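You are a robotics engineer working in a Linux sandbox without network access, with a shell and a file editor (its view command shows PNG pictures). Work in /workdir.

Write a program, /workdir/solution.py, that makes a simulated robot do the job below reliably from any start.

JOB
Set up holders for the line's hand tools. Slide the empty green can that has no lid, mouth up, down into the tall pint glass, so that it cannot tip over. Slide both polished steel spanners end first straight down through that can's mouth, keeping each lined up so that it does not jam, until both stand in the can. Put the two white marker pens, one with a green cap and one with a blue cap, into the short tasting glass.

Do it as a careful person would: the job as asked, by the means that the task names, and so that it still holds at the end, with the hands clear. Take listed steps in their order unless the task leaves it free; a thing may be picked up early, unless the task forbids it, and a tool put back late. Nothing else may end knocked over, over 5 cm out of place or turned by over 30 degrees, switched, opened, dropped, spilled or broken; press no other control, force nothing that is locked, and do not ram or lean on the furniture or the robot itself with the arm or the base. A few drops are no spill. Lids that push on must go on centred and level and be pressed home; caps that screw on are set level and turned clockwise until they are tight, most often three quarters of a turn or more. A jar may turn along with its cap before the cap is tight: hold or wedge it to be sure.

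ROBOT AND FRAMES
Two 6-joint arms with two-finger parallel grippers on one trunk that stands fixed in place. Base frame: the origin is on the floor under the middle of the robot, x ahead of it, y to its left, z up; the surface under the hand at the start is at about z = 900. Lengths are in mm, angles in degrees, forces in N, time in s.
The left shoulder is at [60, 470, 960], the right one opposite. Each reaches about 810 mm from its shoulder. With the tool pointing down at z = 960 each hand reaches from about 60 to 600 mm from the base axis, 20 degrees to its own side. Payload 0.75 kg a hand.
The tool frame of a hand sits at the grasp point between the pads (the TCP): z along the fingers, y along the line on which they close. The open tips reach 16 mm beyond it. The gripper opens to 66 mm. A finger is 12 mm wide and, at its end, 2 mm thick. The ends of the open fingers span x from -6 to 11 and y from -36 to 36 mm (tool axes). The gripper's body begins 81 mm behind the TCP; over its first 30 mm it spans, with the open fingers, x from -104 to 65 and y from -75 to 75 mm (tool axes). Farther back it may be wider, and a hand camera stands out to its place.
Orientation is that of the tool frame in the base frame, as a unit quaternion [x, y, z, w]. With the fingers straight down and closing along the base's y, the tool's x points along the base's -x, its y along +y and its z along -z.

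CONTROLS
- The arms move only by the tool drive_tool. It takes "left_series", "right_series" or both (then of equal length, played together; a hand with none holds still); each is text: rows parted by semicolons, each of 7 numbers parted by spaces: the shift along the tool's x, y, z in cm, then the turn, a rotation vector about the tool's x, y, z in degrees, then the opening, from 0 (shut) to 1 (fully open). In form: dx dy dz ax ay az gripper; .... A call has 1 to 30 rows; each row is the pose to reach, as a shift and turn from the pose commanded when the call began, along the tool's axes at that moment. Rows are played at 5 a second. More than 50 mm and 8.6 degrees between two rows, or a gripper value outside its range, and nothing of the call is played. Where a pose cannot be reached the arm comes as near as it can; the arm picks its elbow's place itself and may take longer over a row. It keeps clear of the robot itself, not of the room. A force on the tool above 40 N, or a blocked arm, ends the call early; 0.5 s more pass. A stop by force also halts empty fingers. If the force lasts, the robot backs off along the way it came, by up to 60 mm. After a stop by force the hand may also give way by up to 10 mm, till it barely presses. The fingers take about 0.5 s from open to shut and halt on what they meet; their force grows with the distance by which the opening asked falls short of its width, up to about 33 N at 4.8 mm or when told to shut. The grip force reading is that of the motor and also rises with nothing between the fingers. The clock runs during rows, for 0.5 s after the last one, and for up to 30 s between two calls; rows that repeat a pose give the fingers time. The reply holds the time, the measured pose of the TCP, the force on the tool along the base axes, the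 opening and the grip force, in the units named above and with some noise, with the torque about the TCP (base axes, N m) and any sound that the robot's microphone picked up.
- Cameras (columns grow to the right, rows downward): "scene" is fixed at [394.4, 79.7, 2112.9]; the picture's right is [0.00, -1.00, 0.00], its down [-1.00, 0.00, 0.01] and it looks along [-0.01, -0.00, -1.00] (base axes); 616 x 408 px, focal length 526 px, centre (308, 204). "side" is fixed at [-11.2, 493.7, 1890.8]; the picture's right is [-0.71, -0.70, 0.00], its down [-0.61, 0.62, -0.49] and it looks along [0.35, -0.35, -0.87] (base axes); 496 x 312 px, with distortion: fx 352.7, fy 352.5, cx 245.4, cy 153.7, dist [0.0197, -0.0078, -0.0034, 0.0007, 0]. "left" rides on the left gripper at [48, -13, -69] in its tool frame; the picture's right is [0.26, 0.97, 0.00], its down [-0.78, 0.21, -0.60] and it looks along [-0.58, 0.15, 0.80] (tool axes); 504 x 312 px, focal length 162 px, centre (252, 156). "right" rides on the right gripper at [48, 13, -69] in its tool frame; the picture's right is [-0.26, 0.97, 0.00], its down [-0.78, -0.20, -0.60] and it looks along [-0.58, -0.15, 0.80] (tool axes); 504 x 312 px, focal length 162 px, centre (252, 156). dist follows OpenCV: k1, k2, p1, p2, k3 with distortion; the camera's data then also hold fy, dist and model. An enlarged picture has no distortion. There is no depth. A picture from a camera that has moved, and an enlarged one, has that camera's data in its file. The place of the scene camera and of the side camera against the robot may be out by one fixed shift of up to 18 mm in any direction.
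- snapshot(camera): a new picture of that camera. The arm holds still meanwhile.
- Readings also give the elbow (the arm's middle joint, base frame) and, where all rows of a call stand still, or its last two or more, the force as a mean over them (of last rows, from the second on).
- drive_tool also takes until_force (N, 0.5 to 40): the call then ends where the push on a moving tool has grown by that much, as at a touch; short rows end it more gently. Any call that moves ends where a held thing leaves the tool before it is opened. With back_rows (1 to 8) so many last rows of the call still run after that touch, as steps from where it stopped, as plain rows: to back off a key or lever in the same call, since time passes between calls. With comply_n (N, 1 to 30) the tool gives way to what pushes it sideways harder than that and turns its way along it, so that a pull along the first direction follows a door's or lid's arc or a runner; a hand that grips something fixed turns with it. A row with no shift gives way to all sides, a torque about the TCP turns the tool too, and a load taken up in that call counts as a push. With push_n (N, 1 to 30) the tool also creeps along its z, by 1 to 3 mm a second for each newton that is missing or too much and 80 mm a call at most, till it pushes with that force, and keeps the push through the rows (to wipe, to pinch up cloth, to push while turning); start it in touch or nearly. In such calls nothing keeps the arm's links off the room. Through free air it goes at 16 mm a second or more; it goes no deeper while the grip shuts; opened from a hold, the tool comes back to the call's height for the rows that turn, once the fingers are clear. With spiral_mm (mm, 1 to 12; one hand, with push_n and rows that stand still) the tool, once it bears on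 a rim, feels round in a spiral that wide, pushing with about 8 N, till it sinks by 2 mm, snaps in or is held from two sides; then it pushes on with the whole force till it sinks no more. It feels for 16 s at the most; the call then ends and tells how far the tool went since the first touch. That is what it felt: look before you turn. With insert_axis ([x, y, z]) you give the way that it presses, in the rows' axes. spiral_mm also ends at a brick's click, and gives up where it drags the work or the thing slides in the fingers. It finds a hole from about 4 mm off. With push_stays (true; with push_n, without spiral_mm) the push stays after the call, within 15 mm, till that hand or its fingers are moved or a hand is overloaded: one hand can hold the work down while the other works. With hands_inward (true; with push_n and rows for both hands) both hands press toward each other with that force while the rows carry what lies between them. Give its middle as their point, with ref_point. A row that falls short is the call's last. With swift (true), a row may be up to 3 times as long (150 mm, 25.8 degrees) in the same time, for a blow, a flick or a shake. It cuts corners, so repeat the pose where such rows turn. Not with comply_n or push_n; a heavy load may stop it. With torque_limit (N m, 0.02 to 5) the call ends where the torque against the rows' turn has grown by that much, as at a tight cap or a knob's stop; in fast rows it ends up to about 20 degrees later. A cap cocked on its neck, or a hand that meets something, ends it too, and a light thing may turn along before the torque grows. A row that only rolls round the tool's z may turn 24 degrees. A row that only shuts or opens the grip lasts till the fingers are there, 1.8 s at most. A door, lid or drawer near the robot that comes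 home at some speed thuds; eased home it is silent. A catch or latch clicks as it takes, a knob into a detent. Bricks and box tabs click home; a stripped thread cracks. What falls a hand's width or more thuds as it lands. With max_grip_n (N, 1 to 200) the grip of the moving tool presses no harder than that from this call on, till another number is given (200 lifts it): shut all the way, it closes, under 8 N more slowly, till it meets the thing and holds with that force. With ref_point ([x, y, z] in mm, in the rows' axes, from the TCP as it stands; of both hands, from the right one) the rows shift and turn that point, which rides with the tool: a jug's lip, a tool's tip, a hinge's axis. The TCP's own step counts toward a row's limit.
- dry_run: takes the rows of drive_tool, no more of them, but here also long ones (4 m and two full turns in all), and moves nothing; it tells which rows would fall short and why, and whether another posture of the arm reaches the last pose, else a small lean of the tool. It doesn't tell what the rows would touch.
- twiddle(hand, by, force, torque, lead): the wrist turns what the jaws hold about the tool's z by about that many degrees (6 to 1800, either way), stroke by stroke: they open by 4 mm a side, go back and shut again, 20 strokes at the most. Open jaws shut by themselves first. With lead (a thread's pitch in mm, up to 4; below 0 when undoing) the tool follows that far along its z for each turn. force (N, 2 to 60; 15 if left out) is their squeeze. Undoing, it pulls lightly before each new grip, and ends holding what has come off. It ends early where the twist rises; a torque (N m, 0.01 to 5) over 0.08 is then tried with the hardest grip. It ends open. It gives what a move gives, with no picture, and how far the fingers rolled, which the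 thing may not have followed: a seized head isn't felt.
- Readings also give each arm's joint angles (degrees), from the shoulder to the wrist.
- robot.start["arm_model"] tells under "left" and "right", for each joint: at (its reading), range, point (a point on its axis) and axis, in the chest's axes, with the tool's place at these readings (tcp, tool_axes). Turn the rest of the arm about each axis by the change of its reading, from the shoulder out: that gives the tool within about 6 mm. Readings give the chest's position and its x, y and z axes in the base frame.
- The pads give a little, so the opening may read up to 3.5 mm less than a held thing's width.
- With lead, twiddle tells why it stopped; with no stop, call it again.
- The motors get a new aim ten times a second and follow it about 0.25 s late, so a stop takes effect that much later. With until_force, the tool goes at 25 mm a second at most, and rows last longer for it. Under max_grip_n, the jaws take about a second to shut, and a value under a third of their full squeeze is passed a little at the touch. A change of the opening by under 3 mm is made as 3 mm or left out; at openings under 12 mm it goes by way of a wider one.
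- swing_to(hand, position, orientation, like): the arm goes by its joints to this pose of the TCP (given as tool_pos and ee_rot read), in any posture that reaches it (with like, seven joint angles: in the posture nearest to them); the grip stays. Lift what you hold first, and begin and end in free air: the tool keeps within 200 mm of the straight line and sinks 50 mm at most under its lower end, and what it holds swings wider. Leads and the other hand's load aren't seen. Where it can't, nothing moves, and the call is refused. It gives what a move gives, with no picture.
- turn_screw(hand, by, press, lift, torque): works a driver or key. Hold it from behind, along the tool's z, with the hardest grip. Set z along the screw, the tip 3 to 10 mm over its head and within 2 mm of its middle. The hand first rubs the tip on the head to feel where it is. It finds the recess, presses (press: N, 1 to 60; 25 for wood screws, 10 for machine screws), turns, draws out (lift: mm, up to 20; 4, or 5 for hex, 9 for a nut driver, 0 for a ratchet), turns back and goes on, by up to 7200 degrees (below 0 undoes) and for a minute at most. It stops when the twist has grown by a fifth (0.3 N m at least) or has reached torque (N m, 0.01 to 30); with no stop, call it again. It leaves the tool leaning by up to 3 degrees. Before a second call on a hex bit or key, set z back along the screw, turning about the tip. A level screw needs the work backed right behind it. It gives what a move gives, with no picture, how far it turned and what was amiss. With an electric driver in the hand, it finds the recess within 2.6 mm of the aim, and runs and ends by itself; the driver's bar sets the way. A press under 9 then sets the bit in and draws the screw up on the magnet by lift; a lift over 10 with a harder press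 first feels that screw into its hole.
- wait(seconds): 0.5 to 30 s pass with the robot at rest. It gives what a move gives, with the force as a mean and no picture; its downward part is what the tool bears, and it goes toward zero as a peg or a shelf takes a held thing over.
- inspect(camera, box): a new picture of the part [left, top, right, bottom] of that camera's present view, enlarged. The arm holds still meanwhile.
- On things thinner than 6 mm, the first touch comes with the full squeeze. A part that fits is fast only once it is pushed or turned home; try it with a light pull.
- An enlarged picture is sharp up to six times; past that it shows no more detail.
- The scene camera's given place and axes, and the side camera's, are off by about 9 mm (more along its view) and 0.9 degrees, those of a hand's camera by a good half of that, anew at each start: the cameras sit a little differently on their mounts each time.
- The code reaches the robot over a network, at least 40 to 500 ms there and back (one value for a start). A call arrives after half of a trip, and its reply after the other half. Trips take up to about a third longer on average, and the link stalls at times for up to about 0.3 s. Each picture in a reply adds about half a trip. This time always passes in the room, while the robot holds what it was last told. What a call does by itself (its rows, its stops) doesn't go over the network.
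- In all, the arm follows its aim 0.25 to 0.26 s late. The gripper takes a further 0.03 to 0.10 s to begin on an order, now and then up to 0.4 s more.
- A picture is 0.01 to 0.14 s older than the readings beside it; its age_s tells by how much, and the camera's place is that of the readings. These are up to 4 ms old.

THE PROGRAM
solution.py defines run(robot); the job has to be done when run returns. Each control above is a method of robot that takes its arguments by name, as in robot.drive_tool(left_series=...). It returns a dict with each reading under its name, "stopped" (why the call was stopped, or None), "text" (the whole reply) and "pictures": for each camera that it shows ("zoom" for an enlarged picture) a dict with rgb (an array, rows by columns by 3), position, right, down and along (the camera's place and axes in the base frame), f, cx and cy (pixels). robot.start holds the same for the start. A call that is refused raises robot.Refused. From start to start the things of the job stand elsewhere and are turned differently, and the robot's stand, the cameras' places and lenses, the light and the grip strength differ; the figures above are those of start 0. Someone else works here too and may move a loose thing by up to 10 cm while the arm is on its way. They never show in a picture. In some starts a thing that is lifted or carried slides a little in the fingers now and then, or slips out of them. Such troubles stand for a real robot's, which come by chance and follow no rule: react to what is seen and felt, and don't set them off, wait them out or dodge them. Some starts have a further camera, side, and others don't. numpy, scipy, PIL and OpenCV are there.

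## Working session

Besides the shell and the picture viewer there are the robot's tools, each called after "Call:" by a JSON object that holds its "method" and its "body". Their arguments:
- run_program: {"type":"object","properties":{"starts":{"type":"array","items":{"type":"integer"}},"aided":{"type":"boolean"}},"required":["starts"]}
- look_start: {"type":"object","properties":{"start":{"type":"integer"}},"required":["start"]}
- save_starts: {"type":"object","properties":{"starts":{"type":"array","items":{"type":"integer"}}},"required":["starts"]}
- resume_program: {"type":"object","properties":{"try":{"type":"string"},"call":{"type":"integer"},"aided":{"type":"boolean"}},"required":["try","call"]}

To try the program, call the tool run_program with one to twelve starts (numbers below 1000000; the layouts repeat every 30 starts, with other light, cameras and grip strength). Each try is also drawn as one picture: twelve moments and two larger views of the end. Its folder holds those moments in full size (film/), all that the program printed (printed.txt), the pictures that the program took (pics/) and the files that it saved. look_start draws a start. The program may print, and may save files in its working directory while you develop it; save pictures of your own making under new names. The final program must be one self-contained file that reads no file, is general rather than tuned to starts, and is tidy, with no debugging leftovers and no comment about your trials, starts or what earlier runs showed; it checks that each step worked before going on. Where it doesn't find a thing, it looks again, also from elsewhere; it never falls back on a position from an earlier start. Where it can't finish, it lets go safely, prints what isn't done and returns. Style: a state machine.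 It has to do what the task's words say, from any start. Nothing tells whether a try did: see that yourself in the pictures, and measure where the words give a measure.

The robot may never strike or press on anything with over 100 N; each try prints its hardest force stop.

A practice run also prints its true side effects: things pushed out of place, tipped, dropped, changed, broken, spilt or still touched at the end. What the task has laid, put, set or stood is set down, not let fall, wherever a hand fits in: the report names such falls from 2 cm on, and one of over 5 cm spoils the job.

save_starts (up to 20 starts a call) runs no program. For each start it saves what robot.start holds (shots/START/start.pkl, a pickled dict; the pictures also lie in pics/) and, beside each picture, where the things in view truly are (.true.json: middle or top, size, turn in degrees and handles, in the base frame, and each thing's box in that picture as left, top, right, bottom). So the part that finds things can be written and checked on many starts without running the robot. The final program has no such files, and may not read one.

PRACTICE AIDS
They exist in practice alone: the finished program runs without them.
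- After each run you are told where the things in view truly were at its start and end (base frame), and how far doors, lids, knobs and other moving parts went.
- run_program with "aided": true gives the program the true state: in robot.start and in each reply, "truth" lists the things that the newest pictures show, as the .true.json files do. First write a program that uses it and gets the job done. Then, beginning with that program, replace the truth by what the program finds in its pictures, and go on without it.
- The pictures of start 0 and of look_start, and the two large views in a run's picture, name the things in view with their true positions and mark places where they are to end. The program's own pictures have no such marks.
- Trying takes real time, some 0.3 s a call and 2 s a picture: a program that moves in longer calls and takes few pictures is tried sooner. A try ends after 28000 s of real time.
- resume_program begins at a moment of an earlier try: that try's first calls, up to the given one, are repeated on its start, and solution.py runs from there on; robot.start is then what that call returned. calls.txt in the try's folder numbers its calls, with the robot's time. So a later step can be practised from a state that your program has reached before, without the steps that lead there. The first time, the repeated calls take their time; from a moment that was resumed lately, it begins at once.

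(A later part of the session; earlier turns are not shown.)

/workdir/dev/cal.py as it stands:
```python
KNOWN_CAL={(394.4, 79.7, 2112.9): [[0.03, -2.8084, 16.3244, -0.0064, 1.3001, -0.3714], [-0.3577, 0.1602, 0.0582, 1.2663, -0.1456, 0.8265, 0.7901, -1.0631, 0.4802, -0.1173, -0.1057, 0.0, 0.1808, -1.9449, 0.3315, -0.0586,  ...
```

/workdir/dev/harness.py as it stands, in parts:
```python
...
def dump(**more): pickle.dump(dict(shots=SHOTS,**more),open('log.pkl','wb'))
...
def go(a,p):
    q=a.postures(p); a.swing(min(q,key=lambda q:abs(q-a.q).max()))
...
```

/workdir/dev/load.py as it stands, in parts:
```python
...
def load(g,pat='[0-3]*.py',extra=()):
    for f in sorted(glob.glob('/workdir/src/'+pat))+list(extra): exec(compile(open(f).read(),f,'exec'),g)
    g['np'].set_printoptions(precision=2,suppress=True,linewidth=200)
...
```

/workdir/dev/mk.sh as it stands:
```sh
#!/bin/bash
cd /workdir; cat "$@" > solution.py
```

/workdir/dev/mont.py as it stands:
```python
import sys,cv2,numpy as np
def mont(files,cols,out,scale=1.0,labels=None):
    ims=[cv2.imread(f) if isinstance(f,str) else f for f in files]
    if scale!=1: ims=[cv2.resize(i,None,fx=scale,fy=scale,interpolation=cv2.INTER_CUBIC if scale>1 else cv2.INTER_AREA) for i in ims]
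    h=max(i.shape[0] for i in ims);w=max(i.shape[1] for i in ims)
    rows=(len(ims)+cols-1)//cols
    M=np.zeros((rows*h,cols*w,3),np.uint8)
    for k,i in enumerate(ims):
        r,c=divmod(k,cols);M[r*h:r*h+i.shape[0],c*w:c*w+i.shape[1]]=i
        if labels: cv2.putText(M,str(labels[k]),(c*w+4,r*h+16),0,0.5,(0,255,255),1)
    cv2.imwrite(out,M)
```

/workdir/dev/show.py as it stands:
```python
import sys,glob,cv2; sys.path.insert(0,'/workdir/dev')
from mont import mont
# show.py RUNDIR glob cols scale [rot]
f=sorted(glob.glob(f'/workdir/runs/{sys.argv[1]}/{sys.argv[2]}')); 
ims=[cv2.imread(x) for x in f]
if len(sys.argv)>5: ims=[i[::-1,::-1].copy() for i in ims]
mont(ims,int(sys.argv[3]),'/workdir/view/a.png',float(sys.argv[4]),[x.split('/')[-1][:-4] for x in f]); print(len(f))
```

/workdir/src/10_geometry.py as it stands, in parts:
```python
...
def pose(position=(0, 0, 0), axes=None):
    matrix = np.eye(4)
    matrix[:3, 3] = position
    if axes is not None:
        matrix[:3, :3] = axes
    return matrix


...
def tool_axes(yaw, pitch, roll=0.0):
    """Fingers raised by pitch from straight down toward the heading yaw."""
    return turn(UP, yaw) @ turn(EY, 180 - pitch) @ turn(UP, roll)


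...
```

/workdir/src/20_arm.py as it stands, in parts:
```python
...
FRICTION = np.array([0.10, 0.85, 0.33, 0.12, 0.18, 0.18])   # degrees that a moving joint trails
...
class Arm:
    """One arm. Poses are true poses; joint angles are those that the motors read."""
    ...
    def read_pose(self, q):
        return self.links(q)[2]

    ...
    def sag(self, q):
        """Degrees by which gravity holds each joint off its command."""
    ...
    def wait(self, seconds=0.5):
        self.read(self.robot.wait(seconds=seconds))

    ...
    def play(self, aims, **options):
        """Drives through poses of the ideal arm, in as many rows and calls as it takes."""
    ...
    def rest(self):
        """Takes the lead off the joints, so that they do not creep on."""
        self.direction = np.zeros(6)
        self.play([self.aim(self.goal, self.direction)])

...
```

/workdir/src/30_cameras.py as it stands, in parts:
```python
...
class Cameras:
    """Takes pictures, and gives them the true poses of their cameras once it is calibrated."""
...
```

Call:
{"method": "run_program", "body": {"starts": [0], "aided": true}}

```text
start 0: the program ran to its end; ended at 65 s after 41 calls; force stops 0; side effects: none; picture: runs/009_start0/film.png
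truly, at the start (base frame, mm): open can middle [479.0, 148.0, 977.0], turned 120.0 degrees; sample glass middle [623.0, 344.0, 975.0], turned -19.0 degrees; spanner middle [457.0, 340.0, 904.0], turned 178.0 degrees; rail spanner middle [274.0, 404.0, 904.0], turned -85.0 degrees; marker pen middle [322.0, -22.0, 909.0], turned 46.0 degrees; tasting glass middle [536.0, -100.0, 946.0], turned -37.0 degrees; marker pen middle [318.0, -191.0, 909.0], turned -79.0 degrees; can tab middle [535.0, -619.0, 1054.0], turned to -0.0 degrees (shut 0.0, open 85.0); pilsner can middle [524.0, -620.0, 978.0], turned -85.0 degrees; green start button middle [600.0, -443.0, 967.0], slid to -0.0 (shut 0.0, open 5.0); red stop button middle [600.0, -517.0, 967.0], slid to -0.0 (shut 0.0, open 5.0); dark ale can middle [612.0, -661.0, 1023.0], turned 28.0 degrees; dark ale can middle [524.0, -740.0, 978.0], turned -50.0 degrees; emergency stop middle [665.0, -524.0, 985.0], slid to 0.0 (shut 0.0, open 7.0); speed dial middle [663.0, -446.0, 971.0], turned to 0.0 degrees (shut -60.0, open 60.0); dark ale can middle [612.0, -728.0, 1023.0], turned -3.0 degrees
truly, at the end (base frame, mm): open can middle [625.0, 344.0, 1024.0], turned 146.0 degrees; sample glass middle [623.0, 344.0, 975.0], turned -19.0 degrees; spanner middle [457.0, 340.0, 904.0], turned 178.0 degrees; rail spanner middle [274.0, 404.0, 904.0], turned -85.0 degrees; marker pen middle [322.0, -22.0, 909.0], turned 46.0 degrees; tasting glass middle [536.0, -100.0, 946.0], turned -37.0 degrees; marker pen middle [318.0, -191.0, 909.0], turned -79.0 degrees
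truly, parts that move: can tab turns from 0 (shut) to 85 (open) degrees: -0 at the start, -0 to -0 on the way, -0 at the end; green start button slides from 0 (shut) to 5 (open) mm: -0 at the start, -0 to -0 on the way, -0 at the end; red stop button slides from 0 (shut) to 5 (open) mm: -0 at the start, -0 to -0 on the way, -0 at the end; emergency stop slides from 0 (shut) to 7 (open) mm: 0 at the start, 0 to 0 on the way, 0 at the end; speed dial turns from -60 (shut) to 60 (open) degrees: 0 at the start, 0 to 0 on the way, 0 at the end
hover pos [ 476.9  148.8 1092.8] miss [-0.3  1.1 -2.3] F [ 2.4 -2.4  5.7] open 65.9 [([479.0, 148.0, 977.0], 0)] 9
down pos [ 477.3  149.3 1059. ] miss [-0.6  0.5  1.5] F [ 0.9 -1.5  7.3] open 65.9 [([479.0, 148.0, 977.0], 0)] 10
settled pos [ 476.7  150.1 1062.1] miss [-0.1 -0.3 -1.6] F [ 3.1 -0.4  4.1] open 65.9 [([479.0, 148.0, 977.0], 0)] 15
shut pos [ 476.4  149.7 1062.3] miss [ 0.2  0.1 -1.8] F [-0.2  1.5  0.6] open 53.6 [([480.0, 149.0, 978.0], 0)] 17
up pos [ 472.9  148.7 1228.5] miss [ 3.7  1.1 -3. ] F [-10.9   7.1  -9.8] open 53.6 [([477.0, 147.0, 1144.0], 1)] 18
over pos [ 620.2  345.  1227.7] miss [-0.1 -0.4  0.3] F [-1.2  1.5 -4.5] open 53.4 [([624.0, 346.0, 1144.0], 0)] 27
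1180 pos [ 622.   343.2 1176.9] miss [-2.   1.5  3.1] F [10.7 -1.5  7.4] open 53.4 [([626.0, 344.0, 1092.0], 0)] 29
1150 pos [ 622.6  343.8 1148.7] miss [-2.5  0.9  1.3] F [ 2.8 -0.1  8.3] open 53.4 [([627.0, 345.0, 1064.0], 0)] 31
1130 pos [ 620.5  342.6 1130. ] miss [-0.4  2.  -0. ] F [ 1.8 -0.1  6.1] open 53.4 [([625.0, 344.0, 1045.0], 0)] 33
1110 pos [ 620.8  342.2 1109.7] miss [-0.8  2.5  0.3] F [1.2 0.7 6.5] open 53.3 [([624.0, 344.0, 1025.0], 1)] 35
1090 pos [ 621.   342.9 1107.1] miss [ -0.9   1.7 -17.1] F [ 5.6 -1.2 15.2] open 54.1 [([624.0, 344.0, 1023.0], 1)] 37
rel pos [ 620.8  342.8 1090.7] miss [-0.7  1.9 -0.7] F [-0.1  0.   4. ] open 65.9 [([625.0, 344.0, 1024.0], 2)] 39
end pos [ 622.6  342.2 1143.3] miss [-1.8  0.5  7.4] F [  1.3   0.8 -10.8] open 65.9 [([625.0, 344.0, 1024.0], 2)] 41
```

```bash
cd /workdir; python3 dev/show.py 009_start0 'v0[2-9]*.png' 4 0.8 rot
```

```text
8
```

View /workdir/view/a.png

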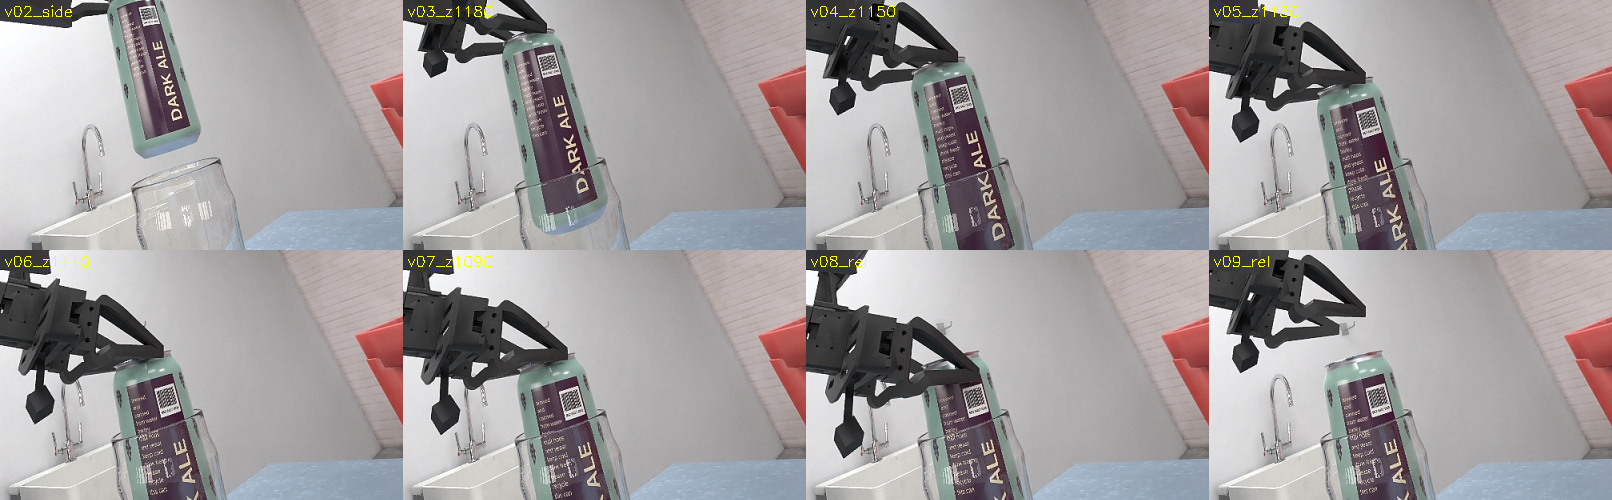

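```bash
cd /workdir
cat > exp/e6.py <<'E'

def experiment(robot):
    L,R=arms=[Arm(robot,'left'),Arm(robot,'right')]; C=Cameras(robot,arms)
    rng=np.random.default_rng(0); log=[]
    for P in (pose([500,250,1200],tool_axes(-26,70,0)),pose([400,250,1130],tool_axes(-33,10,60))):
        go(L,P); q0=L.goal.copy(); L.rest(); L.wait(3); log.append(('new',q0,L.sag(q0),L.q.copy(),robot.last['clock']))
        for i in range(22):
            d=FRICTION*rng.choice([-1,1],6)*rng.choice([0.5,0.8,1,1,1.2,1.5],6)+rng.normal(size=6)*0.1
            c=L.q-L.sag(L.q)+d; n=int(rng.choice([1,2,4])); back=rng.random()<0.5
            c2=c-d if back else c
            L.play([L.read_pose(c)]*n+([L.read_pose(c2)] if back else [])); log.append(('go',c,c2,n,back,L.q.copy(),robot.last['clock']))
            if i%2: L.wait(float(rng.choice([0.5,2,5]))); log.append(('wait',L.q.copy(),robot.last['clock']))
    pickle.dump(log,open('dyn.pkl','wb'))
E
dev/mk.sh src/[0-3]*.py dev/cal.py dev/harness.py exp/e6.py
```

```text
(no output)
```

Call:
{"method": "run_program", "body": {"starts": [0,8], "aided": true}}

```text
start 0: the program ran to its end; ended at 163 s after 72 calls; force stops 0; side effects: none; picture: runs/010_start0/film.png
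truly, at the start (base frame, mm): open can middle [479.0, 148.0, 977.0], turned 120.0 degrees; sample glass middle [623.0, 344.0, 975.0], turned -19.0 degrees; spanner middle [457.0, 340.0, 904.0], turned 178.0 degrees; rail spanner middle [274.0, 404.0, 904.0], turned -85.0 degrees; marker pen middle [322.0, -22.0, 909.0], turned 46.0 degrees; tasting glass middle [536.0, -100.0, 946.0], turned -37.0 degrees; marker pen middle [318.0, -191.0, 909.0], turned -79.0 degrees; can tab middle [535.0, -619.0, 1054.0], turned to -0.0 degrees (shut 0.0, open 85.0); pilsner can middle [524.0, -620.0, 978.0], turned -85.0 degrees; green start button middle [600.0, -443.0, 967.0], slid to -0.0 (shut 0.0, open 5.0); red stop button middle [600.0, -517.0, 967.0], slid to -0.0 (shut 0.0, open 5.0); dark ale can middle [612.0, -661.0, 1023.0], turned 28.0 degrees; dark ale can middle [524.0, -740.0, 978.0], turned -50.0 degrees; emergency stop middle [665.0, -524.0, 985.0], slid to 0.0 (shut 0.0, open 7.0); speed dial middle [663.0, -446.0, 971.0], turned to 0.0 degrees (shut -60.0, open 60.0); dark ale can middle [612.0, -728.0, 1023.0], turned -3.0 degrees
truly, at the end (base frame, mm): open can middle [479.0, 148.0, 977.0], turned 120.0 degrees; sample glass middle [623.0, 344.0, 975.0], turned -19.0 degrees; spanner middle [457.0, 340.0, 904.0], turned 178.0 degrees; rail spanner middle [274.0, 404.0, 904.0], turned -85.0 degrees; marker pen middle [322.0, -22.0, 909.0], turned 46.0 degrees; tasting glass middle [536.0, -100.0, 946.0], turned -37.0 degrees; marker pen middle [318.0, -191.0, 909.0], turned -79.0 degrees; can tab middle [535.0, -619.0, 1054.0], turned to -0.0 degrees (shut 0.0, open 85.0); pilsner can middle [524.0, -620.0, 978.0], turned -85.0 degrees; green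 start button middle [600.0, -443.0, 967.0], slid to -0.0 (shut 0.0, open 5.0); red stop button middle [600.0, -517.0, 967.0], slid to -0.0 (shut 0.0, open 5.0); dark ale can middle [612.0, -661.0, 1023.0], turned 28.0 degrees; dark ale can middle [524.0, -740.0, 978.0], turned -50.0 degrees; emergency stop middle [665.0, -524.0, 985.0], slid to 0.0 (shut 0.0, open 7.0); speed dial middle [663.0, -446.0, 971.0], turned to 0.0 degrees (shut -60.0, open 60.0); dark ale can middle [612.0, -728.0, 1023.0], turned -3.0 degrees
truly, parts that move: can tab turns from 0 (shut) to 85 (open) degrees: -0 at the start, -0 to -0 on the way, -0 at the end; green start button slides from 0 (shut) to 5 (open) mm: -0 at the start, -0 to -0 on the way, -0 at the end; red stop button slides from 0 (shut) to 5 (open) mm: -0 at the start, -0 to -0 on the way, -0 at the end; emergency stop slides from 0 (shut) to 7 (open) mm: 0 at the start, 0 to 0 on the way, 0 at the end; speed dial turns from -60 (shut) to 60 (open) degrees: 0 at the start, 0 to 0 on the way, 0 at the end

start 8: the program ran to its end; ended at 152 s after 72 calls; force stops 0; side effects: none; picture: runs/010_start8/film.png
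truly, at the start (base frame, mm): open can middle [574.0, -15.0, 977.0], turned -97.0 degrees; sample glass middle [680.0, 195.0, 975.0], turned -117.0 degrees; spanner middle [546.0, 85.0, 904.0], turned 17.0 degrees; rail spanner middle [447.0, 212.0, 904.0], turned 143.0 degrees; marker pen middle [582.0, -209.0, 909.0], turned -83.0 degrees; tasting glass middle [732.0, -170.0, 946.0], turned -81.0 degrees; marker pen middle [485.0, -235.0, 909.0], turned 140.0 degrees; pilsner can middle [624.0, -720.0, 978.0], turned -85.0 degrees; green start button middle [700.0, -543.0, 967.0], slid to -0.0 (shut 0.0, open 5.0)
truly, at the end (base frame, mm): open can middle [574.0, -15.0, 977.0], turned -97.0 degrees; sample glass middle [680.0, 195.0, 975.0], turned -117.0 degrees; spanner middle [546.0, 85.0, 904.0], turned 17.0 degrees; rail spanner middle [447.0, 212.0, 904.0], turned 143.0 degrees; marker pen middle [582.0, -209.0, 909.0], turned -83.0 degrees; tasting glass middle [732.0, -170.0, 946.0], turned -81.0 degrees; marker pen middle [485.0, -235.0, 909.0], turned 140.0 degrees; pilsner can middle [624.0, -720.0, 978.0], turned -85.0 degrees; green start button middle [700.0, -543.0, 967.0], slid to -0.0 (shut 0.0, open 5.0)
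truly, parts that move: green start button slides from 0 (shut) to 5 (open) mm: -0 at the start, -0 to -0 on the way, -0 at the end
```

```bash
cd /workdir; cat > dev/dyn.py <<'E'
import pickle,numpy as np,sys
from scipy.optimize import least_squares
np.set_printoptions(precision=2,suppress=True,linewidth=200)
def segs(log):
    out=[]
    for e in log:
        if e[0]=='new': out.append([e])
        else: out[-1].append(e)
    return out
def sim(seg,j,p,free=True):
    F,tau,creep,off=p; _,q0,sag,q,t=seg[0]; q=q[j]; c=q0[j]-sag[j]; res=[]; dt=0.02
    for e in seg[1:]:
        T=e[-1]; meas=e[-2][j]
        if e[0]=='go':
            rows=[e[1][j]]*e[3]+([e[2][j]] if e[4] else []); t0=T-0.5-0.2*len(rows)-0.15
            ts=t0+0.2*np.arange(len(rows)+1)+0.1; cs=[c]+rows; c=rows[-1]
        else: ts=[0,1]; cs=[c,c]
        tt=np.arange(t,T,dt); cc=np.interp(tt,ts,cs)
        for x in cc:
            er=x+sag[j]+off-q
            v=er*creep if abs(er)<F else (er-np.sign(er)*F)/tau+np.sign(er)*F*creep
            q+=v*dt
        res.append(q-meas); t=T; q=0.5*(q+meas)
    return np.array(res)
for s in (0,8):
    log=pickle.load(open(f'runs/010_start{s}/dyn.pkl','rb'))
    for seg in segs(log):
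        print('start',s,'q',seg[0][1],'sag',seg[0][2])
        for j in range(6):
            F0=[0.10, 0.85, 0.33, 0.12, 0.18, 0.18][j]
            r=least_squares(lambda p:sim(seg,j,p),[F0,0.15,0.05,0],bounds=([0,0.03,0,-1],[2,2,3,1]),diff_step=1e-2,x_scale=[.1,.1,.05,.1])
            print('  j',j,'F,tau,creep,off',np.round(r.x,3).tolist(),'rms',round(r.fun.std(),3))
E
python3 dev/dyn.py
```

```text
start 0 q [ 26.95 -10.45  99.94  -2.54  20.54   2.7 ] sag [0.   0.89 0.39 0.   0.28 0.  ]
  j 0 F,tau,creep,off [0.071, 0.353, 0.002, -0.059] rms 0.085
  j 1 F,tau,creep,off [0.935, 0.031, 0.017, 0.031] rms 0.083
  j 2 F,tau,creep,off [0.473, 1.999, 0.076, 0.16] rms 0.06
  j 3 F,tau,creep,off [0.549, 0.329, 0.001, 0.332] rms 0.509
  j 4 F,tau,creep,off [0.21, 0.696, 0.011, -0.013] rms 0.128
  j 5 F,tau,creep,off [0.309, 0.212, 0.0, -0.348] rms 0.548
start 0 q [ 32.93   3.7   72.55   0.01  93.76 -60.07] sag [ 0.    1.08  0.33 -0.    0.05  0.  ]
  j 0 F,tau,creep,off [0.031, 0.431, 0.0, -0.003] rms 0.064
  j 1 F,tau,creep,off [0.989, 0.135, 0.017, -0.003] rms 0.088
  j 2 F,tau,creep,off [0.303, 0.047, 0.32, -0.006] rms 0.141
  j 3 F,tau,creep,off [0.094, 0.342, 0.066, -0.048] rms 0.072
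  j 4 F,tau,creep,off [0.042, 0.046, 0.0, 0.06] rms 0.139
  j 5 F,tau,creep,off [0.233, 0.057, 0.058, -0.047] rms 0.062
start 8 q [ 26.9  -10.44  99.97  -2.41  20.49   2.56] sag [0.   0.89 0.39 0.   0.28 0.  ]
  j 0 F,tau,creep,off [0.088, 0.362, 0.067, -0.017] rms 0.061
  j 1 F,tau,creep,off [0.859, 0.317, 0.019, -0.025] rms 0.05
  j 2 F,tau,creep,off [0.245, 1.712, 0.064, 0.07] rms 0.056
  j 3 F,tau,creep,off [0.127, 0.08, 0.008, -0.113] rms 0.398
  j 4 F,tau,creep,off [0.21, 0.046, 0.0, 0.015] rms 0.15
  j 5 F,tau,creep,off [0.166, 0.098, 0.0, 0.055] rms 0.317
start 8 q [ 32.88   3.69  72.6    0.02  93.71 -60.11] sag [ 0.    1.08  0.33 -0.    0.05  0.  ]
  j 0 F,tau,creep,off [0.146, 0.049, 0.02, 0.066] rms 0.051
  j 1 F,tau,creep,off [0.874, 0.637, 0.0, -0.039] rms 0.091
  j 2 F,tau,creep,off [0.285, 0.081, 0.015, -0.067] rms 0.096
  j 3 F,tau,creep,off [0.108, 0.03, 0.0, -0.07] rms 0.113
  j 4 F,tau,creep,off [0.106, 0.497, 0.036, 0.082] rms 0.092
  j 5 F,tau,creep,off [0.306, 0.03, 0.069, -0.006] rms 0.086
```

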